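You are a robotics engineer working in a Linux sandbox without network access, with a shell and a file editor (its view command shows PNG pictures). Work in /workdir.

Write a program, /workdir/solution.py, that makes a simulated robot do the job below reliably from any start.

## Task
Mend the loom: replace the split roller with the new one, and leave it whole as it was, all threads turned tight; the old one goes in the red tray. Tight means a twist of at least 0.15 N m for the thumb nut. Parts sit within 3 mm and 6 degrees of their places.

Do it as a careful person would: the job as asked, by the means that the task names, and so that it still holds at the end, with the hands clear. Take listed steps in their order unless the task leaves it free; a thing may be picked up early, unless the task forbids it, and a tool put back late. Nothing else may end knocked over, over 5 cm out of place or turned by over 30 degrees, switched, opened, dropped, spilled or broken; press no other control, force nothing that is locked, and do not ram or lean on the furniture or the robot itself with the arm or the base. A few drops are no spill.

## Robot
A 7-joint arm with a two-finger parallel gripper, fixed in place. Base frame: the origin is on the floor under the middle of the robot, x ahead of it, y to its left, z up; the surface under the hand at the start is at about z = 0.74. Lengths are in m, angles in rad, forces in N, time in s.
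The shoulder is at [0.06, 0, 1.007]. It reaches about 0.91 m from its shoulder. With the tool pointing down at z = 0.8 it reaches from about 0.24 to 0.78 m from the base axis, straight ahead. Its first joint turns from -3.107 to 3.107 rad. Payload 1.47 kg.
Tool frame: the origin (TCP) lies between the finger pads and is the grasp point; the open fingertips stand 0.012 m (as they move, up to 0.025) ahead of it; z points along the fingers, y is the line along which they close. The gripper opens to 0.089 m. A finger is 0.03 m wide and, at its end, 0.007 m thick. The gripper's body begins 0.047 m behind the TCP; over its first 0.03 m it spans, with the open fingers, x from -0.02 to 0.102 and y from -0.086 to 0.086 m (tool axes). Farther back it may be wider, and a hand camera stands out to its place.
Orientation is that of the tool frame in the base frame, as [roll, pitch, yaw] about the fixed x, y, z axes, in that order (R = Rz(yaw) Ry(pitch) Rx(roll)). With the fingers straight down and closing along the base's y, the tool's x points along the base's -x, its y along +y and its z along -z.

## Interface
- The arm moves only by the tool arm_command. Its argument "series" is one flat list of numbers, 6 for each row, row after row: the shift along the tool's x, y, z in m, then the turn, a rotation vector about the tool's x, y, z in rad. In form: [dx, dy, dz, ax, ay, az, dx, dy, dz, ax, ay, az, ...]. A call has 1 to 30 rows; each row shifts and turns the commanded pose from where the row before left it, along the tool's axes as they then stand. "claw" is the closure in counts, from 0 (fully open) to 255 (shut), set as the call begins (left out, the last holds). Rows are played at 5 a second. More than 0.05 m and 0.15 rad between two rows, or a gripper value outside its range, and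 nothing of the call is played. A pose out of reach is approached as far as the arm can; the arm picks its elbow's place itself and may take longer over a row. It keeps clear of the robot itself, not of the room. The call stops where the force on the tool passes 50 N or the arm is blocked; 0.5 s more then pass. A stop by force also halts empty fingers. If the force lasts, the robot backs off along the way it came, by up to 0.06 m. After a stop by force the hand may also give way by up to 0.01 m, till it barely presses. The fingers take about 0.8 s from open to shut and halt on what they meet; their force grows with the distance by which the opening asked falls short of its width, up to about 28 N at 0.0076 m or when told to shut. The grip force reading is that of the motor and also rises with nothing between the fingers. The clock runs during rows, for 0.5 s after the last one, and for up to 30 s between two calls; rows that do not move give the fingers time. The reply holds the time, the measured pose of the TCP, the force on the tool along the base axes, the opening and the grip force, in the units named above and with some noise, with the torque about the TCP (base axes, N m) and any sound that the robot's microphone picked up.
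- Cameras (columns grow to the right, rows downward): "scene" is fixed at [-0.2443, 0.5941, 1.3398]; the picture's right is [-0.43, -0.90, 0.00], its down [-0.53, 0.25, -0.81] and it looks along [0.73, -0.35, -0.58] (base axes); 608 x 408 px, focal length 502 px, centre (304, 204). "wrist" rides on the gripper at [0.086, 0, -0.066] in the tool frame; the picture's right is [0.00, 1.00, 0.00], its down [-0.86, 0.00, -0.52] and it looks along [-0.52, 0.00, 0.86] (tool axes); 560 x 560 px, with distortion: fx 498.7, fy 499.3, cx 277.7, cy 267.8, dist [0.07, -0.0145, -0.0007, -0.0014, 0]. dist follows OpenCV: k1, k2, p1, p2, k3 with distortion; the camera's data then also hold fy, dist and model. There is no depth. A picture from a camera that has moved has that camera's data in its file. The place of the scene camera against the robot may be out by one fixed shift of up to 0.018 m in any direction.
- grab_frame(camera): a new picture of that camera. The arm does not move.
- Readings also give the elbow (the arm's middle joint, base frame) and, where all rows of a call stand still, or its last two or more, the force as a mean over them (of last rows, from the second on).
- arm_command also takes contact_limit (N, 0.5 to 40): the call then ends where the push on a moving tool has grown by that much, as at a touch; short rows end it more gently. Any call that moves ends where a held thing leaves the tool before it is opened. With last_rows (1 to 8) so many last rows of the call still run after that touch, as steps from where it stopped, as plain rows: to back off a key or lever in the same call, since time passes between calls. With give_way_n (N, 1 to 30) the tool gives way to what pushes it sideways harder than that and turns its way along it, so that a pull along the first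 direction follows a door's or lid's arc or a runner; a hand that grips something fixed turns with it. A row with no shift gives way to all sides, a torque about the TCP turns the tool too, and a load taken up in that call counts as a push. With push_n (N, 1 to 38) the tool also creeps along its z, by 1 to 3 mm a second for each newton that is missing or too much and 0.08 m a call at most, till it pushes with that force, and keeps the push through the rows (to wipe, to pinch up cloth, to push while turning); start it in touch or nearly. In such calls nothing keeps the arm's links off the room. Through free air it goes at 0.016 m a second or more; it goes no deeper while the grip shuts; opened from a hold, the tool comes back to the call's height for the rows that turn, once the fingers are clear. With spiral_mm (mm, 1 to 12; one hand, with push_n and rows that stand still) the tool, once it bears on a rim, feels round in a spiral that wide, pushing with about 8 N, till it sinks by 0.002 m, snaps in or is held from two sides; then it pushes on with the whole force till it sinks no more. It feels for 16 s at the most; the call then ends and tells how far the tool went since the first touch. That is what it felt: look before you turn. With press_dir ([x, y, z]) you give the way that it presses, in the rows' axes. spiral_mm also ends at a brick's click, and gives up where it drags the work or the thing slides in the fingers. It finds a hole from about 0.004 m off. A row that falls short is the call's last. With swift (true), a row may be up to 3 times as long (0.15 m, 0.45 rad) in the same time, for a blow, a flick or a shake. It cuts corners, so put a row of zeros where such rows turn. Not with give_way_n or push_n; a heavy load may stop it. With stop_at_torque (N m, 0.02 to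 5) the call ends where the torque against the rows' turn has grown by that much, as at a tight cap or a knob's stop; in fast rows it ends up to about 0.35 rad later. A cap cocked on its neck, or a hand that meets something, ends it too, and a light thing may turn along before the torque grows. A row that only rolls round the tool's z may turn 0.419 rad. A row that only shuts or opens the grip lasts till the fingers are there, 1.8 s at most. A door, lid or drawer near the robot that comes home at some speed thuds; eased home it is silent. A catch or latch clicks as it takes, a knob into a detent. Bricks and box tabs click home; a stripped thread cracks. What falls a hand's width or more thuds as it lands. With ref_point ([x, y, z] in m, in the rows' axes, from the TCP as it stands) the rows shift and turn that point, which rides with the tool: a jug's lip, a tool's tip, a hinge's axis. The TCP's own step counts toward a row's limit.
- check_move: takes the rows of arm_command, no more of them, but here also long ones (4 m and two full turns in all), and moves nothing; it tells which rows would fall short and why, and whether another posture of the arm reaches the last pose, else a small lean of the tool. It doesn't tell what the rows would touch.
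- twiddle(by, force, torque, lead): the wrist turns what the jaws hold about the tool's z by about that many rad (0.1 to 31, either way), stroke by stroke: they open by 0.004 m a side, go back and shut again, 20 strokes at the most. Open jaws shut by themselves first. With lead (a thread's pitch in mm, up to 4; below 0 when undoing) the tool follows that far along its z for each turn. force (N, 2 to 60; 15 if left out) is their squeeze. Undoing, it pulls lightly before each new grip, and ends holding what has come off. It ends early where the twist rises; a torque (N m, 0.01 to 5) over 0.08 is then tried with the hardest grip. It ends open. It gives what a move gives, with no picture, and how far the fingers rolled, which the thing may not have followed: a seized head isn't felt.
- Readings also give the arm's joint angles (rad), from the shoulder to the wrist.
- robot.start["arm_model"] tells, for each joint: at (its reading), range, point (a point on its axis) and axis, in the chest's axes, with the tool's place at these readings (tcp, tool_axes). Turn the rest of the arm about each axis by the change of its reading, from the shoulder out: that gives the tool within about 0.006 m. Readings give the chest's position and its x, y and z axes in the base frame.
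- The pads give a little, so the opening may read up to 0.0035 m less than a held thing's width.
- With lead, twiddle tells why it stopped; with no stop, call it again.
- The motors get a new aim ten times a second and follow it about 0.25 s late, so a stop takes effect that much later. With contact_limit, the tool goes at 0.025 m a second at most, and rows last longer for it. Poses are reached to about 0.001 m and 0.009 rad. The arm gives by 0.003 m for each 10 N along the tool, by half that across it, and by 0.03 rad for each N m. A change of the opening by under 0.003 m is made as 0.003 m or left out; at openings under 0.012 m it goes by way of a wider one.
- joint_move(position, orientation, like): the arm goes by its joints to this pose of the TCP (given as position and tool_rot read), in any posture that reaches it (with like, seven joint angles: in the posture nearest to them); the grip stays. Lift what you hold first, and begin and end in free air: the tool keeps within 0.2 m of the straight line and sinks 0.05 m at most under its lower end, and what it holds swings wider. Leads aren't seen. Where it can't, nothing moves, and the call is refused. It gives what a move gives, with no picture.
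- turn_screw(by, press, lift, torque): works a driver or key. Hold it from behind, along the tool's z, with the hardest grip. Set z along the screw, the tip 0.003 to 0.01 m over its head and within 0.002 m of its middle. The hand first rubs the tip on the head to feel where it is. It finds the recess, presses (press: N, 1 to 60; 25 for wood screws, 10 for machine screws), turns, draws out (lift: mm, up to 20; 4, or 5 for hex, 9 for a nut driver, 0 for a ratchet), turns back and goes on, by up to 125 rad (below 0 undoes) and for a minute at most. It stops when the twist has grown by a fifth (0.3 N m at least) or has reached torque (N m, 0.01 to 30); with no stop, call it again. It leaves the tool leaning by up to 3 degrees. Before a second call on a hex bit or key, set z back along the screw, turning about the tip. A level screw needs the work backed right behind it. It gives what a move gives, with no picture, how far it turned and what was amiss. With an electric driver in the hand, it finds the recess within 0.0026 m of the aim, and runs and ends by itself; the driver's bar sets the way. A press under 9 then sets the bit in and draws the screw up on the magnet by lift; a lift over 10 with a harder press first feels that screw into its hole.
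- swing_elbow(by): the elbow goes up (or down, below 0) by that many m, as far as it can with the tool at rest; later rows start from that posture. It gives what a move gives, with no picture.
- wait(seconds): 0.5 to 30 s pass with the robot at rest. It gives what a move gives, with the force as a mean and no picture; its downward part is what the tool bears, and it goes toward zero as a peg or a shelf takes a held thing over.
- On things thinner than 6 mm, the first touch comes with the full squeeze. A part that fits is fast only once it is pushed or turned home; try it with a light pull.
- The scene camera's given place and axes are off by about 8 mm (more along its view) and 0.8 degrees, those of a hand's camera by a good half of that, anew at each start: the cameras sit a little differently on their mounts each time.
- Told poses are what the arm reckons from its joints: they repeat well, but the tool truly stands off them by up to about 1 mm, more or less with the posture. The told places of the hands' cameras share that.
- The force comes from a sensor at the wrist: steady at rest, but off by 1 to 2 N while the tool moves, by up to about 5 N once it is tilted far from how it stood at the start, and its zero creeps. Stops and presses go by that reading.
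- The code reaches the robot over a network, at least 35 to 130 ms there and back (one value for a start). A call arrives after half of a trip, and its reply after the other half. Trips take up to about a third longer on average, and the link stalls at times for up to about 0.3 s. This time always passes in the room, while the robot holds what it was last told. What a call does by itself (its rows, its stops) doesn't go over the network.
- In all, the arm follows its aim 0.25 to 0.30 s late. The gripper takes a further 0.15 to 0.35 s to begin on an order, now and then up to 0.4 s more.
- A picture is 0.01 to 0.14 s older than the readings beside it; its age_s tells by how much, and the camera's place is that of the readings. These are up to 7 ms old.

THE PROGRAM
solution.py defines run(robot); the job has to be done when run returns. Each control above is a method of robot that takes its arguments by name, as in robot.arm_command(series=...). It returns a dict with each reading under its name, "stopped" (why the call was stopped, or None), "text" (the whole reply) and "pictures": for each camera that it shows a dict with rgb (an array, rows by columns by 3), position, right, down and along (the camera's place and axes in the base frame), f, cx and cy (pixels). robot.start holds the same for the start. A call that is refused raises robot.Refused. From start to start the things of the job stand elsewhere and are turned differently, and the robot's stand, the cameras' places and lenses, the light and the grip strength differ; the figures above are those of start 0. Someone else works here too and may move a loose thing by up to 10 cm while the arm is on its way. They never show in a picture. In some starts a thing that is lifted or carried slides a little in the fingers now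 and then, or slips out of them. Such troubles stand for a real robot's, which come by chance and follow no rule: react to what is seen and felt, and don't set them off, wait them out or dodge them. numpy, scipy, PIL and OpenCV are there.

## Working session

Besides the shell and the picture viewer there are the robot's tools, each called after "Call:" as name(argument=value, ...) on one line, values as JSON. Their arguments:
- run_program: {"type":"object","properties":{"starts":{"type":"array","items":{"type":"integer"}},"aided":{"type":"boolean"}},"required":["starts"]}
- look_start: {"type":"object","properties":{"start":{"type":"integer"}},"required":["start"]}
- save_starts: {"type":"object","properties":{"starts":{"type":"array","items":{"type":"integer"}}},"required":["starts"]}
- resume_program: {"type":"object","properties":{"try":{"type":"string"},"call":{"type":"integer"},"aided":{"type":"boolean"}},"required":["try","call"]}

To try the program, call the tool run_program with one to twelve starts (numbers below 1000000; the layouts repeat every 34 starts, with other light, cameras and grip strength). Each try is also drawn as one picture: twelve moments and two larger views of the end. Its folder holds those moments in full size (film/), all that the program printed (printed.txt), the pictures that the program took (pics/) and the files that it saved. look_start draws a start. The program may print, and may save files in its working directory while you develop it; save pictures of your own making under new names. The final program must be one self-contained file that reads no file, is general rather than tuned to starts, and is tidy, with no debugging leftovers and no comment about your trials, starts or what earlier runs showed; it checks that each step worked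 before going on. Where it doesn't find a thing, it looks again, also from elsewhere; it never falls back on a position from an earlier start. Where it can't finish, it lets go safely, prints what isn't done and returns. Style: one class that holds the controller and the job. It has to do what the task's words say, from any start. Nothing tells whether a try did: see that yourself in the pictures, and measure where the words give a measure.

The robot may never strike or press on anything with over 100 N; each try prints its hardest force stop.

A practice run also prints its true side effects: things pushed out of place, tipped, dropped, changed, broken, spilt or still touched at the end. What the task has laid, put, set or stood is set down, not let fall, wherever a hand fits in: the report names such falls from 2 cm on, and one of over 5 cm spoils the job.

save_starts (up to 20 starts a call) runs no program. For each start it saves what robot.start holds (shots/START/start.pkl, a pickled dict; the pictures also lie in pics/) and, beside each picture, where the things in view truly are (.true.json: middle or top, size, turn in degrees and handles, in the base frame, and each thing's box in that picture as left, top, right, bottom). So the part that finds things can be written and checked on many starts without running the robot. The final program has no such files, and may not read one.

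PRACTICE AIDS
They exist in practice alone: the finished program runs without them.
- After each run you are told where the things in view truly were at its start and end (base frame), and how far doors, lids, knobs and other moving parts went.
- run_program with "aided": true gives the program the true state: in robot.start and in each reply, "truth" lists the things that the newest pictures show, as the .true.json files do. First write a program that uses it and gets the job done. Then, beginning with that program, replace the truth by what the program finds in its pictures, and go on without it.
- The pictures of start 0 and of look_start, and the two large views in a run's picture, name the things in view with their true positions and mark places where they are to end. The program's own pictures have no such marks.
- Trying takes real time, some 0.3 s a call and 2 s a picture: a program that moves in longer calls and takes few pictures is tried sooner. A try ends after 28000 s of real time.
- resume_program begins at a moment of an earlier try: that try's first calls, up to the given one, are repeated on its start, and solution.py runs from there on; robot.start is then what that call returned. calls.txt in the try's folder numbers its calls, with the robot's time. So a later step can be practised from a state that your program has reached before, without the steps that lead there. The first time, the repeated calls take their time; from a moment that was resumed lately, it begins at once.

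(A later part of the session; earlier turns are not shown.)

```bash
cd /workdir && ls && wc -l src/*.py && sed -n 1,420p src/main.py
```

```text
base.py
build.py
cal.pkl
d003.npy
drops.py
dump.py
ed.py
ex1.py
ex2.py
ex3.py
ex4.py
ex5.py
ex6.py
ex7.py
ex8.py
ex9.py
lg.sh
m1.py
o.png
off.py
pics
runs
sc.py
shots
show.py
solution.py
src
start0
t1.py
t2.py
t3.py
t4.py
tab.py
view
vis.py
viz.py
    71 src/dev.py
   169 src/head.py
  1297 src/main.py
  1165 src/main_v1.py
  1177 src/main_v2.py
    96 src/motion.py
   162 src/see.py
  4137 total
"""Mend the loom: swap its split roller for the new one and turn every thumb nut tight.

Each thing is modelled by a few blocks and cylinders. The models are fitted to the edges in the
wrist camera's pictures, and they also serve to choose grasps that are in reach and clear of the rest.
Poses are 4 x 4 matrices in the base frame. A part that can be held has its origin in the middle of
its underside (a roller: on its axis), its length along y, and is gripped along x.
"""
from collections import namedtuple
from itertools import product
from types import SimpleNamespace

import cv2
import numpy as np
from scipy.spatial.transform import Rotation

X, Y, Z = np.eye(3)
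MM, DEGREE, FULL_TURN = 0.001, np.pi / 180, 2 * np.pi
SIDES = (-1, 1)
STILL = [0.0] * 6

TABLE = 0.74
BOARD_THICKNESS = 12 * MM
LOOM_BASE = 18 * MM
LOOM_HEIGHT = 90 * MM
LEAFLET_LEAN = 27 * DEGREE
BEVEL = 0.2 * MM
LEAD = 1 * MM
THREAD_TURNS = 6
TIGHT = 0.23
FULL_OPENING = 88.9 * MM
CAMERA_TILT = 0.545
HOVER = 60 * MM
ATTEMPTS = 10


class Trouble(Exception):
    """A step did not work."""


def frame(place=(0, 0, 0), axes=np.eye(3)):
    pose = np.eye(4)
    pose[:3, :3], pose[:3, 3] = axes, place
    return pose


def turn(vector):
    return Rotation.from_rotvec(vector).as_matrix()


def turn_of(axes):
    return Rotation.from_matrix(axes).as_rotvec()


def spin(vector):
    return frame(axes=turn(vector))


def pose_of(row):
    return frame(row[:3], turn(row[3:]))


def row_of(pose):
    return np.r_[pose[:3, 3], turn_of(pose[:3, :3])]


def inverse(pose):
    return frame(-pose[:3, 3] @ pose[:3, :3], pose[:3, :3].T)


def apply(pose, points):
    return np.asarray(points, float) @ pose[:3, :3].T + pose[:3, 3]


def lifted(pose, height):
    return frame(height * Z) @ pose


def unit(vectors):
    return vectors / (np.linalg.norm(vectors, axis=-1, keepdims=True) + 1e-12)


def wrap(angle):
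    return (angle + np.pi) % FULL_TURN - np.pi


def heading(vector):
    return np.arctan2(vector[1], vector[0])


def tilt_of(pose):
    return np.arccos(np.clip(pose[2, 2], -1, 1))


def levelled(pose):
    return frame(pose[:3, 3], turn(heading(pose[:3, 0]) * Z))


def downward(yaw):
    """Axes of a tool that points down with its camera toward yaw."""
    return turn(yaw * Z) @ np.diag([1.0, -1.0, -1.0])


def lookup(image, pixels):
    pixels = np.asarray(pixels, np.float32)
    return cv2.remap(image, pixels[..., 0], pixels[..., 1], cv2.INTER_LINEAR, borderMode=cv2.BORDER_REPLICATE)


# A block, or the cylinder along the given axis that fills it.
Solid = namedtuple("Solid", "centre half axis")


def block(xs, ys, zs, axis=None):
    low, high = np.sort([xs, ys, zs]).T * MM
    return Solid((low + high) / 2, (high - low) / 2, axis)


def post(radius, zs, x=0, y=0):
    return block((x - radius, x + radius), (y - radius, y + radius), zs, axis=2)


def shaft(radius, ys, z=0):
    return block((-radius, radius), ys, (z - radius, z + radius), axis=1)


def outline(solid, eye, spacing):
    """Points and directions of a solid's edges, and of its contour as seen from eye."""
    half, lines, points, ways = solid.half - BEVEL, [], [], []
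    if solid.axis is None:
        lines = [(k, np.roll([0, a, b], k) * half) for k, a, b in product(range(3), SIDES, SIDES)]
    else:
        along, first, second = np.roll(np.eye(3), -solid.axis, axis=0)
        radius = half @ first
        angles = np.linspace(0, FULL_TURN, max(12, int(FULL_TURN * radius / spacing)), endpoint=False)
        spokes = np.outer(np.cos(angles), first) + np.outer(np.sin(angles), second)
        sight = (eye - solid.centre) * (1 - along)
        slant = min(radius / (np.linalg.norm(sight) + 1e-9), 1)
        for side in SIDES:
            points.append(radius * spokes + side * half * along)
            ways.append(np.cross(along, spokes))
            spoke = slant * unit(sight) + side * np.sqrt(1 - slant ** 2) * np.cross(along, unit(sight))
            lines.append((solid.axis, radius * spoke))
    for k, middle in lines:
        count = int(2 * half[k] / spacing)
        points.append(middle + np.outer((np.arange(count) - (count - 1) / 2) * spacing, np.eye(3)[k]))
        ways.append(np.tile(np.eye(3)[k], (count, 1)))
    return solid.centre + np.vstack(points), np.vstack(ways)


def hides(solid, points, eye):
    """Which of the points lie behind or inside the solid as seen from eye."""
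    origin, sight, half = points - solid.centre, eye - points + 1e-9, solid.half - 1.7 * BEVEL
    ends = np.array([-half - origin, half - origin]) / sight
    enter, leave = ends.min(0), ends.max(0)
    if solid.axis is not None:
        plane = np.arange(3) != solid.axis
        origin, sight = origin[:, plane], sight[:, plane]
        square = (sight ** 2).sum(1)
        middle = -(origin * sight).sum(1) / square
        spread = middle ** 2 - ((origin ** 2).sum(1) - half[plane][0] ** 2) / square
        root = np.sign(spread) * np.sqrt(abs(spread))
        enter[:, plane], leave[:, plane] = (middle - root)[:, None], (middle + root)[:, None]
    return np.maximum(enter.max(1), 0) < np.minimum(leave.min(1), 1)


def distance(solids, points):
    """Signed distance of each point from the nearest of the solids."""
    gaps = []
    for solid in solids:
        offset = abs(points - solid.centre)
        if solid.axis is not None:
            plane = np.arange(3) != solid.axis
            offset[..., plane] = np.linalg.norm(offset[..., plane], axis=-1, keepdims=True) * [1, 0]
        beyond = offset - solid.half
        gaps.append(np.linalg.norm(np.maximum(beyond, 0), axis=-1) + np.minimum(beyond.max(-1), 0))
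    return np.min(gaps, axis=0)


def filling(solids, counts):
    """A lattice of points through each solid's bounding block."""
    lattice = np.array(list(product(*(np.linspace(-1, 1, count) for count in counts))))
    return np.vstack([solid.centre + solid.half * lattice for solid in solids])


def finger_reach(opening):
    """How far the fingertips stand ahead of the TCP."""
    return np.interp(opening / MM, [26, 36, 45, 60, 89], [24.8, 24.2, 23.3, 20.8, 12]) * MM


def fingers(opening, reach):
    half, tip = opening / 2 / MM, reach / MM
    return [block((-15, 15), (side * half, side * (half + thickness)), (tip - far, tip - near))
            for side in SIDES for near, far, thickness in ((0, 20, 7), (20, 42, 13), (42, 52, 24), (52, 75, 38))]


def hand_points(opening, width):
    """Points of the hand, in the tool's frame, while it closes from opening to width."""
    half = opening / 2 / MM + 42
    body, wrist = block((-20, 102), (-half, half), (-77, -47)), block((-45, 45), (-45, 45), (-250, -90))
    return np.vstack([filling(fingers(opening, finger_reach(width)), (5, 3, 4)), filling([body, wrist], (10, 10, 4))])


CHEEK = (((64, 114.5), 62), ((114.5, 125.5), 36), ((125.5, 148), 62))
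SHAPES = {
    "frame": [block((-148, 148), (-64, 64), (0, 18))]
    + [block(end * np.array(xs), (46 * side, 64 * side), (18, top)) for end, side, (xs, top) in product(SIDES, SIDES, CHEEK)]
    + [post(3, (62, 83), 94 * end, 55 * side) for end, side in product(SIDES, SIDES)],
    "bar": [block((-8, 8), (-44, 44), (0, 12)), shaft(3, (-34, 34), 15)]
    + [block((-32, 32), (44 * side, 66 * side), (0, 12)) for side in SIDES]
    + [post(3.6, (11, 12), 0, 55 * side) for side in SIDES],
    "nut": [post(7, (0, 6.5)), post(12.7, (6.5, 15.5)), post(3, (15, 16))],
    "roller": [shaft(14, (-43.5, 43.5)), shaft(14, (-1.7, 1.7)), shaft(5, (-64, -43.5)), shaft(5, (43.5, 64))],
    "tray": [block((-50, 50), (-85, 85), (0, 4))]
    + [block((47 * side, 50 * side), (-85, 85), (4, 22)) for side in SIDES]
    + [block((-47, 47), (82 * side, 85 * side), (4, 22)) for side in SIDES],
    "board": [block((-340, 340), (-150, 150), (-12, 0)), block((-334, 334), (-144, 144), (-1, 0))],
}
# The tray is smoothly rounded: only the straight stretches of its rim show as edges.
OUTLINES = {**SHAPES, "tray": [block((47 * side, 50 * side), (-77, 77), (21, 22)) for side in SIDES]
            + [block((-42, 42), (82 * side, 85 * side), (21, 22)) for side in SIDES]}

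# level: height of the telling cross-section; red, yellow: ranges of log(R / G) and log(G / B).
Look = namedtuple("Look", "level red yellow")
LOOKS = {
    "bar": Look(11 * MM, (0.18, 0.6), (0.05, 0.6)),
    "nut": Look(11 * MM, (-0.05, 0.7), (0.55, 3)),
    "roller": Look(0, (-0.05, 0.33), (-0.05, 0.6)),
    "tray": Look(21 * MM, (0.55, 3), (-0.3, 0.5)),
    "board": Look(0, (-1, -0.03), (-0.2, 0.6)),
}
# Brightness counts for less than hue in an edge, since shadows and wood grain change mainly the former.
CONTRAST = np.array([[0.3, 0.3, 0.3], [1.0, -1.0, 0.0], [0.4, 0.4, -0.8]], np.float32).T

# level: height of the gripped spot; rest: height of the origin over what the part lies on;
# entry: height over its seat at which the part first meets the loom; depths: how far the fingertips pass the spot.
Handling = namedtuple("Handling", "width level rest entry depths pitches offsets")
HANDLING = {
    "bar": Handling(16 * MM, 6 * MM, 0, 21 * MM, (3.5,), (0, 6, 14, -14, 24, -24), (0, -18, 18)),
    "nut": Handling(25 * MM, 11 * MM, 0, 3 * MM, (7.5,), (0, 6, 10, 14, 20), (0,)),
    "roller": Handling(28 * MM, 0, 14 * MM, 35 * MM, (9, 6, 4), (0, 8, -8, 16, -16, 24, 32), (0, -16, 16)),
}
# How a nut can lie: the tilt of its axis in degrees, the height of its head's middle, and the tilt to give it next.
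NUT_RESTS = ((0, 11 * MM, 0), (52, 12.3 * MM, 0), (90, 12.2 * MM, 52), (180, 4.7 * MM, 106))
Grip = namedtuple("Grip", "cost pose opening")
# Ways to turn a nut, in degrees: how far the hand leans to gain reach, and the sweep of one stroke.
STROKES = ((0, 240), (6, 135), (10, 135), (14, 135), (14, 90), (20, 90))


class LoomMender:
    """Holds what is known of the scene, and sees, moves and does the job by it."""

    def __init__(self, robot):
        self.robot = robot
        self.reading = robot.start
        self.aim = self.tool()
        self.mount = inverse(self.aim) @ self.told_camera(robot.start["pictures"]["wrist"])
        self.camera_error = np.eye(4)
        arm = robot.start["arm_model"]
        joints, last_axis = np.array(arm["point"]), np.array(arm["axis"][6])
        hand = np.array(arm["tcp"]) - joints[5]
        self.shoulder = joints[1] + robot.start["chest position"]
        self.arm_length = np.linalg.norm(joints[3] - joints[1]) + np.linalg.norm(joints[5] - joints[3])
        self.hand_length, self.hand_offset = abs(hand @ last_axis), np.linalg.norm(np.cross(hand, last_axis))
        self.parts = []
        self.board = self.loom = self.tray = None
        self.held = self.in_hand = self.first_seen = self.grip = None

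    # ---------------------------------------------------------------- the scene

    def add(self, name, kind, pose=None, seat=None):
        """Enters a part; one that sits in the loom has a seat, its pose in the loom's frame."""
        pose = pose if seat is None else self.loom.pose @ seat
        part = SimpleNamespace(name=name, kind=kind, pose=pose, seat=seat, home=seat, lost=False)
        self.parts.append(part)
        return part

    def others(self, *parts):
        return [other for other in self.parts if other.pose is not None and all(other is not part for part in parts)]

    def assembly(self):
        return [self.loom] + [part for part in self.parts if part.seat is not None]

    def felt(self):
        return self.loom.pose[2, 3] if self.loom else TABLE + BOARD_THICKNESS

    def room(self, points, parts):
        """Least distance, up to 5 cm, of the points from the parts."""
        gap = 0.05
        for part in parts:
            local, solids = apply(inverse(part.pose), points), SHAPES[part.kind]
            extent = np.max([abs(solid.centre) + solid.half for solid in solids], axis=0)
            near = local[np.all(abs(local) < extent + 0.05, axis=1)]
            gap = min(gap, distance(solids, near).min(initial=gap))
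        return gap

    def clearance(self, points, *ignored):
        """Least distance of the points from the things, the table and the leaflet that leans back behind them."""
        to_board = inverse(self.board.pose)
        foot = max([0.17] + [apply(to_board @ part.pose, filling(SHAPES["roller"], (2, 2, 2)))[:, 1].max()
                             for part in self.others(self.held) if part.kind == "roller"])
        height = points[:, 2] - self.felt() + BOARD_THICKNESS
        leaflet = (foot - apply(to_board, points)[:, 1]) * np.cos(LEAFLET_LEAN) + height * np.sin(LEAFLET_LEAN)
        return min(height.min(), leaflet.min(), self.room(points, self.others(*ignored)))

    # ---------------------------------------------------------------- pictures

    def told_camera(self, picture):
        axes = np.array([picture[name] for name in ("right", "down", "along")]).T
        return frame(picture["position"], Rotation.from_matrix(axes).as_matrix())

    def view_of(self, picture):
        told = self.told_camera(picture)
        return SimpleNamespace(rgb=cv2.GaussianBlur(picture["rgb"].astype(np.float32), (0, 0), 0.9), lens=picture,
                               told=told, tool=told @ inverse(self.mount), opening=self.reading["grip_width"])

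    def snap(self):
        return self.view_of(self.robot.grab_frame(camera="wrist")["pictures"]["wrist"])

    def camera(self, view):
        return view.told @ self.camera_error

    def project(self, view, points, camera=None):
        local = apply(inverse(self.camera(view) if camera is None else camera), points)
        x, y = np.moveaxis(local[..., :2] / np.maximum(local[..., 2:], 0.01), -1, 0)
        k1, k2, p1, p2, k3 = view.lens["dist"]
        square = np.minimum(x * x + y * y, 1)
        radial = 1 + square * (k1 + square * (k2 + square * k3))
        column = x * radial + 2 * p1 * x * y + p2 * (square + 2 * x * x)
        row = y * radial + 2 * p2 * x * y + p1 * (square + 2 * y * y)
        return np.stack([column * view.lens["f"] + view.lens["cx"], row * view.lens["fy"] + view.lens["cy"]], -1)

    def in_picture(self, view, pixels):
        return np.all((pixels > 3) & (pixels < np.array(view.rgb.shape[1::-1]) - 4), axis=-1)

    def visible(self, view, points, parts):
        """Which points are in the picture and hidden by neither the parts nor the fingers."""
        seen = self.in_picture(view, self.project(view, points))
        own = [solid._replace(half=solid.half + 1.5 * MM) for solid in fingers(view.opening, finger_reach(view.opening))]
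        for pose, solids in [(part.pose, SHAPES[part.kind]) for part in parts] + [(view.tool, own)]:
            local, eye = apply(inverse(pose), points), apply(inverse(pose), self.camera(view)[:3, 3])
            for solid in solids:
                seen[seen] = ~hides(solid, local[seen], eye)
        return seen

    def edges(self, view, parts):
        """Points and directions of the parts' edges that should show in the picture."""
        eye, points, ways = self.camera(view)[:3, 3], [], []
        for part in parts:
            spacing = {"nut": 1.5, "board": 8}.get(part.kind, 3) * MM
            for solid in OUTLINES[part.kind]:
                local, way = outline(solid, apply(inverse(part.pose), eye), spacing)
                points.append(apply(part.pose, local))
                ways.append(way @ part.pose[:3, :3].T)
        points, ways = np.vstack(points), np.vstack(ways)
        keep = self.visible(view, points, parts + self.others(self.board, *parts))
        keep &= abs((ways * unit(points - eye)).sum(1)) < 0.95
        return points[keep], ways[keep]

    def matches(self, view, points, ways, tolerance, shift):
        """For each edge point: the nearest edge in the picture, its normal, and how good the match is (0 to 1).

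        With shift, all points first move together, by up to that many pixels, to where they fit best.
        """
        reach = max(shift, int(2 * tolerance)) + 2
        pixels = self.project(view, points)
        along = unit(self.project(view, points + MM * ways) - pixels)
        across = along[:, ::-1] * [1, -1]
        lines = pixels[:, None] + np.arange(-reach - 2, reach + 3)[:, None] * across[:, None]
        colours = sum(lookup(view.rgb, lines + k * along[:, None]) for k in (-1.5, 0, 1.5)) / 3
        strength = np.linalg.norm((colours[:, 2:] - colours[:, :-2]) @ CONTRAST, axis=2)
        strength /= colours.mean((1, 2))[:, None] + 40
        shifts = [move for move in product(range(-shift, shift + 1), repeat=2) if np.hypot(*move) <= shift]
        shifted = np.rint(across @ np.transpose(shifts)).astype(int)
        scores = np.take_along_axis(strength / (strength + 0.1), shifted + reach + 1, axis=1).sum(0)
        left, middle, right = strength[:, :-2], strength[:, 1:-1], strength[:, 2:]
        peaks = np.clip((right - left) / np.maximum(4 * middle - 2 * left - 2 * right, 1e-6), -1, 1)
        offsets = np.arange(-reach, reach + 1) + peaks
        quality = (middle >= np.maximum(left, right)) * middle ** 2 / (middle ** 2 + 0.08 ** 2)
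        quality = quality * np.exp(-0.5 * ((offsets - shifted[:, [np.argmax(scores)]]) / tolerance) ** 2)
        best = np.arange(len(points)), np.argmax(quality, axis=1)
        return pixels + across * offsets[best][:, None], across, quality[best]

    def fit(self, views, parts, slack, shift=12, camera_slack=STILL):
        """Moves the parts as one body till their edges lie on those in the pictures; returns how well they do.

        slack tells how far off the first part may be along and about its levelled axes, camera_slack the same for the camera.
        """
        pivot, starts, first_error = levelled(parts[0].pose), [part.pose for part in parts], self.camera_error
        slack, state = np.r_[slack, camera_slack], np.zeros(12)
        free = np.flatnonzero(slack)

        def motion(state):
            return pivot @ pose_of(state[:6]) @ inverse(pivot)

        def misses(state):
            moved, error = motion(state), first_error @ pose_of(state[6:])
            return np.concatenate([((self.project(view, apply(moved, points), view.told @ error) - found) * across).sum(1)
                                   for view, points, found, across, _ in pairs])

        for number, tolerance in enumerate((4, 3, 3, 2, 2, 1.5, 1.5, 1.2)):
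            sighted = [(view, *self.edges(view, parts)) for view in views]
            pairs = [(view, apply(inverse(motion(state)), points), *self.matches(view, points, ways, tolerance, shift * (number < 2)))
                     for view, points, ways in sighted if len(points) > 20]
            if not pairs:
                return 0.0
            weights = quality = np.concatenate([pair[-1] for pair in pairs])
            miss = misses(state)
            slopes = np.array([misses(state + 1e-5 * np.eye(12)[k]) - miss for k in free]).T * slack[free] / 1e-5
            for _ in range(5):
                weighted = slopes.T * weights / 4
                change = -np.linalg.solve(weighted @ slopes + np.eye(len(free)), weighted @ miss + state[free] / slack[free])
                weights = quality / (1 + (2 * (miss + slopes @ change) / tolerance) ** 2)
            state[free] += change * slack[free]
            self.camera_error = first_error @ pose_of(state[6:])
            for part, start in zip(parts, starts):
                part.pose = motion(state) @ start
        return quality.mean()

    def coloured(self, rgb, kind):
        logs, look = np.log(rgb + 8), LOOKS[kind]
        red, yellow = logs[..., 0] - logs[..., 1], logs[..., 1] - logs[..., 2]
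```

```bash
cd /workdir && sed -n 420,860p src/main.py
```

```text
        red, yellow = logs[..., 0] - logs[..., 1], logs[..., 1] - logs[..., 2]
        return (look.red[0] < red) & (red < look.red[1]) & (look.yellow[0] < yellow) & (yellow < look.yellow[1])

    def colour_share(self, view, part):
        """The share of the part's cross-section that shows in its colour."""
        solids = SHAPES[part.kind]
        local = filling(solids, (6, 6, 1)) * [1, 1, 0] + LOOKS[part.kind].level * Z
        points = apply(part.pose, local[distance(solids, local) < -0.5 * MM])
        points = points[self.visible(view, points, self.others(part, self.board))]
        return self.coloured(lookup(view.rgb, self.project(view, points)[None]), part.kind).mean() if len(points) else 0.0

    def has_ring(self, view, roller):
        """Whether the brass ring, which is poor in blue, shows round the roller's middle."""
        angles = np.linspace(-0.8, 0.8, 11)
        arcs = [np.c_[14 * np.sin(angles), np.full(11, y), 14 * np.cos(angles)] * MM for y in range(-8, 9)]
        blue = lookup(view.rgb, self.project(view, apply(roller.pose, arcs)))[..., 2] + 8
        return np.median(np.minimum(blue[:-10], blue[10:]) / blue[5:-5], axis=1).max() > 1.15

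    def confirm(self, views, part, slack, shift=12):
        """Fits a single part; if the pictures do not bear it out, it is left where it was and 0 is returned."""
        before = part.pose
        support = self.fit(views, [part], slack, shift)
        if support > 0.33 and self.colour_share(views[-1], part) > 0.4:
            return support
        part.pose = before
        return 0.0

    def guesses(self, view, kind, height, count=3):
        """Level poses at that height, best first, at which the kind's outline and colour suit a picture from above."""
        level, cell, size, camera = LOOKS[kind].level, 1.5 * MM, 190, self.camera(view)
        middle = camera[:3, 3] + camera[:3, 2] * (height + level - camera[2, 3]) / camera[2, 2]
        ticks = np.arange(-size, size + 1) * cell
        grid = np.stack([*np.meshgrid(ticks, ticks), np.zeros((len(ticks),) * 2)], -1)
        pixels = self.project(view, middle + grid)
        plan, inside = lookup(view.rgb, pixels), self.in_picture(view, pixels)
        down, right = np.gradient(plan @ CONTRAST, axis=(0, 1))
        field = ((right + 1j * down) ** 2).sum(-1) / (plan.mean(-1) + 40) ** 2
        field *= inside / (abs(field) + 0.04 ** 2)
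        real, imaginary = (cv2.GaussianBlur(layer.astype(np.float32), (0, 0), 0.8) for layer in (field.real, field.imag))
        colour = self.coloured(plan, kind) & inside
        eye, known = camera[:3, 3], [part for part in self.others() if part.kind == kind]
        colour[colour] = self.visible(view, eye + 2 * (middle + grid[colour] - eye), known)
        colour = colour.astype(np.float32)
        section = [solid._replace(half=solid.half + Z) for solid in SHAPES[kind]
                   if solid.axis != 1 and abs(solid.centre[2] - level) < solid.half[2]] or SHAPES[kind]
        extent = int(max(np.linalg.norm(abs(solid.centre[:2]) + solid.half[:2]) for solid in section) / cell) + 3
        patch = grid[size - extent:size + extent + 1, size - extent:size + extent + 1]
        yaws, scores = np.arange(0, 1 if kind == "nut" else 180, 3) * DEGREE, []
        for yaw in yaws:
            gap = distance(section, patch @ turn(yaw * Z)) / cell
            down, right = np.gradient(gap)
            rim = np.exp(-gap ** 2) * (right + 1j * down) ** 2
            edge = (cv2.filter2D(real, -1, rim.real) + cv2.filter2D(imaginary, -1, rim.imag)) / abs(rim).sum()
            scores.append(edge * cv2.filter2D(colour, -1, (gap < 0) / (gap < 0).sum()))
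        best, which, poses = np.max(scores, axis=0), np.argmax(scores, axis=0), []
        while len(poses) < count and best.max() > 0.1:
            spot = np.unravel_index(np.argmax(best), best.shape)
            poses.append(frame(middle + grid[spot] - level * Z, turn(yaws[which[spot]] * Z)))
            best[np.linalg.norm(grid - grid[spot], axis=-1) < 15 * MM] = 0
        return poses

    def postures(self, kind, pose):
        """The poses, about a level one, in which a part of that kind may have come to rest."""
        if kind == "nut":
            angles = [(yaw, -tilt, 0) for tilt, _, _ in NUT_RESTS for yaw in range(0, 360 if tilt % 180 else 1, 30)]
        else:
            angles = product([0], [0] if kind == "tray" else range(-48, 49, 12), range(-36, 37, 18) if kind == "bar" else [0])
        middle = frame(LOOKS[kind].level * Z)
        return [pose @ middle @ frame(axes=axes) @ inverse(middle)
                for axes in Rotation.from_euler("ZXY", list(angles), degrees=True).as_matrix()]

    def likeness(self, views, part, pose, shift):
        """A quick measure of how well the pictures show the part in about that pose."""
        part.pose, qualities = pose, [np.zeros(30 * len(views))]
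        for view in views:
            points, ways = self.edges(view, [part])
            if len(points) > 20:
                qualities.append(self.matches(view, points, ways, 2, shift)[2])
        return np.concatenate(qualities).mean()

    def recognise(self, views, part):
        """Searches pictures, the last one from above, for a loose part; gives it the pose that fits best, or None."""
        part.pose, stereo = None, len(views) > 1
        loose = part.kind in HANDLING
        heights = HANDLING[part.kind].rest + np.array([0, 35, 70]) * MM if loose else [0]
        seeds = [pose for height in heights for pose in self.guesses(views[-1], part.kind, self.felt() + height)]
        shift, found = 22 if stereo else 5, [(0.42, None)]
        ranked = sorted(((self.likeness(views, part, pose, shift), pose) for seed in seeds
                         for pose in self.postures(part.kind, seed)), key=lambda entry: -entry[0])
        tilts = [0.15 * (part.kind in ("bar", "roller")), 0.15 * (part.kind == "bar")]
        for _, part.pose in ranked[:10]:
            if self.confirm(views, part, [10 * MM, 10 * MM, (20 if stereo else 3) * MM, *tilts, 0.15], shift):
                self.bed_down(part)
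                support = self.confirm(views, part, self.slack(part), shift=2)
                if part.kind != "roller" or any(self.has_ring(view, part) for view in views):
                    found.append((support, part.pose))
        part.pose = max(found, key=lambda entry: entry[0])[1]
        return part.pose is not None

    def bed_down(self, part):
        """Lays a part that is seen nearly flat on the felt, the table or the loom's base exactly there."""
        middle, rest = frame(LOOKS[part.kind].level * Z), LOOKS[part.kind].level
        pose = part.pose @ middle
        if part.kind == "nut":
            rest = self.rest_of(part)[1]
        elif tilt_of(pose) < 0.05 and part.kind != "roller":
            pose = levelled(pose)
        else:
            return
        for height in self.felt() + rest + np.array([0, -BOARD_THICKNESS, LOOM_BASE]):
            if abs(pose[2, 3] - height) < 3.5 * MM:
                part.pose = lifted(pose, height - pose[2, 3]) @ inverse(middle)

    def rest_of(self, nut):
        return min(NUT_RESTS, key=lambda rest: abs(rest[0] * DEGREE - tilt_of(nut.pose)))

    def slack(self, part):
        """How far a part that lies loose may be off; a roller also rests askew, on a batten or over the board's edge."""
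        askew = part.kind == "roller"
        return [8 * MM, 8 * MM, (1.5 if askew else 0.1) * MM, 0.01 * askew, 0, 0.1]

    # ---------------------------------------------------------------- moving

    def tool(self):
        return frame(self.reading["position"], Rotation.from_euler("xyz", self.reading["tool_rot"]).as_matrix())

    def outward(self, point):
        return heading(point - self.shoulder)

    def wrist(self, pose):
        """Where the wrist joint is with the tool at this pose; it stands off the tool's axis toward the shoulder."""
        flange = pose[:3, 3] - self.hand_length * pose[:3, 2]
        return flange + self.hand_offset * unit(np.cross(pose[:3, 2], np.cross(self.shoulder - flange, pose[:3, 2])))

    def spare_reach(self, pose):
        """How much the arm could still stretch, or fold, with the tool at this pose."""
        span = np.linalg.norm(self.wrist(pose) - self.shoulder)
        return min(self.arm_length - span, span - 0.22)

    def play(self, rows, **options):
        """Plays rows of any number; tells whether all ran. Raises Trouble if a held part gets lost."""
        done, start = True, self.aim
        for first in range(0, len(rows), 30):
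            batch = np.array(rows[first:first + 30], float)
            self.reading = self.robot.arm_command(series=batch.ravel().tolist(), **options)
            for row in batch:
                self.aim = self.aim @ pose_of(row)
            lag = row_of(inverse(self.aim) @ self.tool())
            if self.reading["stopped"] or np.linalg.norm(lag[:3]) > 5 * MM or np.linalg.norm(lag[3:]) > 0.04:
                # After a touch the arm's own aim stays on the line of the rows; after other stops it is where the tool is.
                way = unit((self.aim - start)[:3, 3])
                on_line = frame(way * (way @ (self.tool() - start)[:3, 3])) @ start
                self.aim, done = on_line if "force on the tool changed" in str(self.reading["stopped"]) else self.tool(), False
                break
        if self.held:
            self.held.pose = self.tool() @ self.in_hand
            if self.reading["grip_width"] < 2.5 * MM:
                part, self.held = self.held, None
                part.lost = True
                raise Trouble(f"the {part.name} slipped out of the fingers")
        return done

    def coordinates(self, pose, roll=0.0):
        """Place, lean and yaw of a tool pose; the yaw is counted on as the last joint, now at roll, would turn."""
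        lean = unit(np.cross(-Z, pose[:3, 2])) * np.arccos(np.clip(-pose[2, 2], -1, 1))
        near = self.outward(pose[:3, 3]) - roll
        return np.r_[pose[:3, 3], lean, near + wrap(heading(turn(-lean) @ pose[:3, 0]) - near)]

    def rows_through(self, goals, stride=0.03):
        """Rows that lead straight from goal to goal and come to rest at each corner."""
        here, rows = self.coordinates(self.aim, self.reading["joint angles"][6]), []
        for goal in goals:
            there = self.coordinates(goal)
            if np.allclose(goal[:3, :3], turn(here[3:6]) @ downward(here[6]), atol=0.2):
                there[6] = here[6] + wrap(there[6] - here[6])
            change = there - here
            length = max(np.linalg.norm(change[:3]) / stride, (np.linalg.norm(change[3:6]) + abs(change[6])) / 0.14)
            if length > 0.2 or goal is goals[-1]:
                poses = [frame(c[:3], turn(c[3:6]) @ downward(c[6])) for c in np.linspace(here, there, int(length) + 2)]
                rows += [STILL] * bool(rows) + [row_of(inverse(a) @ b) for a, b in zip(poses, poses[1:])]
                here = there
        return rows

    def move(self, *goals, stride=0.03, **options):
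        """Goes through free air; what the tool misses its aim by there slowly corrects the reckoning."""
        if not self.play(self.rows_through(goals, stride), **options):
            raise Trouble(f"the arm did not arrive: {self.reading['stopped'] or 'out of reach'}")
        self.aim = self.aim @ pose_of(row_of(inverse(self.aim) @ self.tool()) / 6)

    def raised(self, pose):
        """The nearest pose in reach above this one at which the hand and its load pass over the loom."""
        points = hand_points(self.reading["grip_width"], 0)
        if self.held:
            points = np.vstack([points, apply(self.in_hand, filling(SHAPES[self.held.kind], (2, 2, 2)))])
        pose = lifted(pose, max(0, self.felt() + LOOM_HEIGHT + 15 * MM - apply(pose, points)[:, 2].min()))
        inward = unit((self.shoulder - pose[:3, 3]) * [1, 1, 0])
        return max((frame(k * inward) @ pose for k in np.arange(0, 0.06, 0.003)), key=lambda p: min(self.spare_reach(p), 0.008))

    def travel(self, goal, **options):
        self.move(self.raised(self.aim), self.raised(goal), goal, goal, **options)

    def claw(self, opening):
        return int(round(255 * (1 - opening / FULL_OPENING)))

    def feel(self, goal, stride, limit=3.0):
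        """Moves gently toward goal; tells whether something stood in the way, so that a second try got no farther."""
        way = unit(goal[:3, 3] - self.aim[:3, 3])
        for _ in range(5):
            before = self.tool()
            if self.play(self.rows_through([goal], stride), contact_limit=limit):
                return False
            if (self.tool() - before)[:3, 3] @ way < 0.4 * MM:
                break
        return True

    def look(self, target, range_=0.42, yaw=None, tilt=CAMERA_TILT):
        """Aims the camera at a point, with the hand leaning as little as the reach allows, and takes a picture."""
        sideways = unit(np.cross(target - self.shoulder, Z))
        yaw = self.outward(target) if yaw is None else yaw
        for more, lean in product((0, 0.06, 0.12), sorted(np.arange(-0.6, 0.9, 0.04), key=abs)):
            axes = turn(lean * sideways) @ downward(yaw) @ turn(tilt * Y)
            pose = frame(target - axes @ apply(self.mount, (range_ + more) * Z), axes)
            if self.spare_reach(pose) > 0.02 and self.clearance(apply(pose, hand_points(FULL_OPENING, 0))) > 0.02:
                self.move(self.raised(self.aim), pose, pose, claw=0)
                return self.snap()
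        raise Trouble("there is no pose in reach from which to look")

    # ---------------------------------------------------------------- finding

    def find_board(self):
        """Places the green board roughly, by the scene camera, with its y pointing away from the robot."""
        picture = self.robot.start["pictures"]["scene"]
        for _ in range(3):
            rgb = cv2.GaussianBlur(picture["rgb"].astype(np.float32), (0, 0), 1.2)
            green = np.log(rgb + 8) @ [-0.65, 1, -0.35] * (rgb.max(2) < 235)
            mask = (green > np.percentile(green, [50, 97]).mean()).astype(np.uint8)
            _, labels, stats, _ = cv2.connectedComponentsWithStats(cv2.morphologyEx(mask, cv2.MORPH_OPEN, np.ones((3, 3))))
            areas = np.r_[0, stats[1:, cv2.CC_STAT_AREA]]
            rows, columns = np.nonzero(areas[labels] > 0.08 * areas.max())
            rays = np.c_[columns - picture["cx"], rows - picture["cy"], np.full(len(rows), picture["f"])]
            rays = rays @ self.told_camera(picture)[:3, :3].T
            points = picture["position"] + rays * (self.felt() - picture["position"][2]) / rays[:, 2:]
            centre, size, angle = cv2.minAreaRect(points[:, :2].astype(np.float32))
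            if 0.5 < max(size) < 0.8 and 0.2 < min(size) < 0.4:
                centre, yaw = np.r_[centre, self.felt()], (angle + 90 * (size[0] < size[1])) * DEGREE
                yaw += np.pi * (np.sin(self.outward(centre) - yaw) < 0)
                self.board = self.add("board", "board", frame(centre, turn(yaw * Z)))
                return
            self.move(self.raised(frame(0.15 * Z - 0.1 * Y) @ self.aim))
            picture = self.robot.grab_frame(camera="scene")["pictures"]["scene"]
        raise Trouble("the green board is not to be seen")

    def overviews(self, first=None):
        """Yields pictures from above: of a given point, then of the board, then of the table round it."""
        if first is not None:
            yield self.look(first, 0.36)
        spots = [(0.22, 0.04), (0, 0.04), (-0.24, 0.04), (-0.42, 0), (-0.26, 0.18), (0, 0.18), (0.26, 0.18),
                 (0.42, 0), (0.22, -0.14), (0, -0.14), (-0.24, -0.14)]
        for x, y in spots:
            yield self.look(apply(self.board.pose, (x, y, 0)), yaw=heading(self.board.pose[:3, 1]))

    def place_loom(self, pose):
        self.loom.pose = pose
        for part in self.assembly()[1:]:
            part.pose = pose @ part.seat

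    def recognise_loom(self, view, yaw):
        """Places the loom, pointing roughly along yaw, by a spring bar that shows in the picture."""
        height, parts, found = self.felt() + 62 * MM, self.assembly(), [(0.0, self.loom.pose)]
        for part in parts:
            part.pose = None
        probe = SimpleNamespace(kind="bar")
        for probe.pose in self.guesses(view, "bar", height, count=2):
            for part in parts:
                part.pose = None
            self.fit([view], [probe], [5 * MM, 5 * MM, 0, 0, 0, 0.05], shift=4)
            bar = probe.pose @ spin(np.pi * (np.cos(heading(probe.pose[:3, 0]) - yaw) < 0) * Z)
            for seat in [part.seat for part in parts if part.kind == "bar"]:
                self.place_loom(bar @ inverse(seat))
                found.append((self.fit([view], parts, [5 * MM, 5 * MM, 10 * MM, 0, 0, 0.03], shift=4), self.loom.pose))
        support, pose = max(found, key=lambda entry: entry[0])
        self.place_loom(frame(pose[:3, 3] * [1, 1, 0] + (height - 62 * MM) * Z, pose[:3, :3]) if support > 0.5 else found[0][1])
        return support > 0.5

    def track_loom(self, view):
        """Brings the loom's pose up to date; raises Trouble if the picture does not show it near where it was."""
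        before = self.loom.pose
        if self.fit([view], self.assembly(), [5 * MM, 5 * MM, 0.1 * MM, 0, 0, 0.03], shift=22) < 0.3:
            self.place_loom(before)
            self.loom.lost = True
            raise Trouble("the loom is not where it was")

    def find_loom(self):
        yaw = heading(self.loom.pose[:3, 0])
        for view in self.overviews(self.loom.pose[:3, 3]):
            if self.recognise_loom(view, yaw):
                self.loom.lost = False
                return
        raise Trouble("the loom is not to be found")

    def examine(self, part):
        """Looks closely, from several sides, at where the part seems to be; tells whether it is there."""
        target = apply(part.pose, LOOKS[part.kind].level * Z)
        sides = [(side * np.pi / 2, 0) for side in SIDES if part is not self.tray] + [(0, CAMERA_TILT)]
        return self.recognise([self.look(target, 0.27, self.outward(target) + yaw, tilt) for yaw, tilt in sides], part)

    def find(self, part):
        """Searches for a loose part: where it was last, then all over the board and round it."""
        last = None if part.pose is None else np.r_[part.pose[:2, 3], self.felt()]
        part.pose, part.lost = None, True
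        for view in self.overviews(last):
            if self.recognise([view], part) and self.examine(part):
                part.lost = False
                return
        raise Trouble(f"the {part.name} is not to be found")

    def darkness(self, views, end):
        """How much darker the roller at that end of the loom is than the bare wood of the cheeks beside it."""
        def brightness(points):
            points = apply(self.loom.pose, np.array(points) * [end, 1, 1] * MM)
            greys = [lookup(view.rgb, self.project(view, points)[None])[0, self.visible(view, points, self.assembly())]
                     for view in views]
            return np.log(np.median(np.vstack(greys)))
        return brightness(list(product((132, 142), (-58, -52, 52, 58), [62]))) - brightness(list(product((117, 120, 123), range(-36, 37, 8), [55])))

    def survey(self):
        """Finds all things, and works out from several sides of the loom how the camera truly sits on the hand."""
        self.parts, self.loom = [], None
        self.find_board()
        self.move(lifted(self.aim, max(0, self.felt() + 0.3 - self.aim[2, 3])))
        self.loom = self.add("loom", "frame", self.board.pose)
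        self.rollers = {end: self.add("roller", "roller", seat=frame(np.array([120 * end, 0, 41]) * MM)) for end in SIDES}
        self.bars = {end: self.add("spring bar", "bar", seat=frame(np.array([94 * end, 0, 62]) * MM)) for end in SIDES}
        self.nuts = {(end, side): self.add("thumb nut", "nut", seat=frame(np.array([94 * end, 55 * side, 74]) * MM))
                     for end, side in product(SIDES, SIDES)}
        overviews = self.overviews()
        views = [next(overviews) for _ in range(3)]
        if not self.recognise_loom(views[1], heading(self.board.pose[:3, 0])):
            self.find_loom()
        self.end = max(SIDES, key=lambda end: self.darkness(views, end))
        target = apply(self.loom.pose, np.array([94 * self.end, 0, 62]) * MM)
        sides = [(np.pi / 2, 0), (0, CAMERA_TILT), (0, 0.1), (-np.pi / 2, 0)]
        close = [self.look(target, 0.22, heading(self.board.pose[:3, 1]) + yaw, tilt) for yaw, tilt in sides]
        if self.fit(views + close, self.assembly(), [0.02, 0.02, 0.01, 0, 0, 0.05], 22, [5 * MM] * 3 + [0.01] * 3) < 0.5:
            raise Trouble("the loom does not look the same from all sides")
        self.board.pose[2, 3] = self.felt()
        self.fit(views, [self.board], [0.03, 0.03, 0, 0, 0, 0.03], shift=50)
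        self.old = self.rollers[self.end]
        self.old.name = "split roller"
        self.tray, self.new = self.add("tray", "tray"), self.add("new roller", "roller")
        for part, pictures in ((self.tray, views), (self.new, views[::-1])):
            if not (any(self.recognise([view], part) for view in pictures) and (part is self.tray or self.examine(part))):
                self.find(part)
        self.new.home = self.old.home

    def check(self, view, part):
        """Brings a part's pose up to date; raises Trouble if the picture does not show it near where it was."""
        if part.seat is not None:
            self.track_loom(view)
        elif not self.confirm([view], part, self.slack(part)):
            part.lost = True
            raise Trouble(f"the {part.name} is not where it was")

    def sits(self, view, part, seat):
        """Whether the picture shows the part at that seat in the loom."""
        before, part.pose = part.pose, self.loom.pose @ seat
        support = self.confirm([view], part, [2 * MM, 2 * MM, 2 * MM, 0.03, 0, 0.03], shift=4)
        miss = row_of(inverse(self.loom.pose @ seat) @ part.pose)
        part.pose = before
        return bool(support) and np.all(abs(miss[:3]) < np.array([2.5, 3.5, 2.5]) * MM)

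    def relocate(self, part):
        """Finds a lost part again; it may have fallen into its seat."""
        if part is self.loom:
            return self.find_loom()
        taken = any(other.seat is not None and other.home is part.home for other in self.others(part))
        if part.home is not None and not taken:
            seat = lifted(part.home, THREAD_TURNS * LEAD * (part.kind == "nut"))
            last, part.pose = part.pose, None
            view = self.look(apply(self.loom.pose, seat[:3, 3]), 0.22, tilt=0.2)
            part.pose = last
            self.track_loom(view)
            if self.sits(view, part, seat):
                part.seat, part.pose, part.lost = seat, self.loom.pose @ seat, False
                return
        self.find(part)

    # ---------------------------------------------------------------- choosing grasps

    def grip_of(self, kind, pitch, depth, offset=0, play=16):
        """The tool's pose in the part's frame, pitched about the line along which the fingers close."""
        handling, axes = HANDLING[kind], downward(np.pi / 2) @ turn(pitch * DEGREE * Y)
        cost = abs(pitch) / 8 + abs(offset) / 16 + (handling.depths[0] - depth) / 3 + (play < 16) / 2
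        if kind != "roller":
            depth -= 15 * abs(np.sin(pitch * DEGREE))
        spot = handling.level * Z + offset * MM * Y
        return Grip(cost, frame(spot - (finger_reach(handling.width) - depth * MM) * axes[:, 2], axes), handling.width + play * MM)

    def equivalents(self, kind, pose):
        """The poses, each with a cost, in which a part looks the same as in this one."""
        if kind == "roller":
            across = unit(np.cross(pose[:3, 1], Z))
            pose = frame(pose[:3, 3], np.column_stack([across, pose[:3, 1], np.cross(across, pose[:3, 1])]))
            return [(abs(roll) / 8, pose @ spin(yaw * Z) @ spin(roll * DEGREE * Y))
                    for roll in range(-32, 33, 4) for yaw in (0, np.pi)]
        step = 180 if kind == "bar" else 30 if abs(pose[2, 2]) > 0.99 else 360
        return [(0, pose @ spin(yaw * DEGREE * Z)) for yaw in range(0, 360, step)]

    def awkwardness(self, tool, points, part):
        """What it costs to work with the tool at this pose: infinite if it is out of reach or meets something."""
        back = tool @ frame(-HOVER * Z)
        spare = min(self.spare_reach(pose) for pose in (tool, back, lifted(tool, HANDLING[part.kind].entry + 10 * MM)))
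        roll = abs(self.coordinates(tool)[6] - self.outward(tool[:3, 3]))
        if spare < 6 * MM or roll > 2.4 or self.wrist(tool)[2] < self.felt() + 0.1:
            return np.inf
        room = self.clearance(np.vstack([apply(tool, points), apply(back, points)]), part)
        return np.inf if room < -0.5 * MM else roll / 3 + max(0, 2 - spare / (10 * MM)) + max(0, 5 - room / MM)

    def easiest(self, part, grip, poses, limit=np.inf):
        """Of the part's poses, each with a cost, the one that is cheapest with this grip: its cost and the pose."""
        points, best = hand_points(grip.opening, HANDLING[part.kind].width), (limit, None)
        options = [(cost + more, twin) for cost, pose in poses for more, twin in self.equivalents(part.kind, pose)]
        for cost, pose in sorted(options, key=lambda option: option[0]):
            if cost < best[0]:
                best = min(best, (cost + self.awkwardness(pose @ grip.pose, points, part), pose), key=lambda option: option[0])
        return best

    def grips(self, kind, pitches=None):
        handling = HANDLING[kind]
        return [self.grip_of(kind, *choice)
                for choice in product(pitches or handling.pitches, handling.depths, handling.offsets, (16, 8))]

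    def tipping_grips(self, nut, change):
        """Grips on a tipped nut with which it can be turned back by so many degrees, the fingers' corners off the ground."""
        height, grips = self.rest_of(nut)[1], []
        head = inverse(nut.pose) @ levelled(nut.pose @ frame(HANDLING["nut"].level * Z))
        for yaw, first, play in product(range(0, 360, 30), range(-28, 67, 4) if change else [0], (16, 8)):
            last = first + change * np.sign(180 - yaw)
            if (change and yaw % 180 != 90) or not -28 <= last <= 66:
                continue
            ends = [(height, first * DEGREE), (HANDLING["nut"].level if change < 60 else 14 * MM, last * DEGREE)]
```

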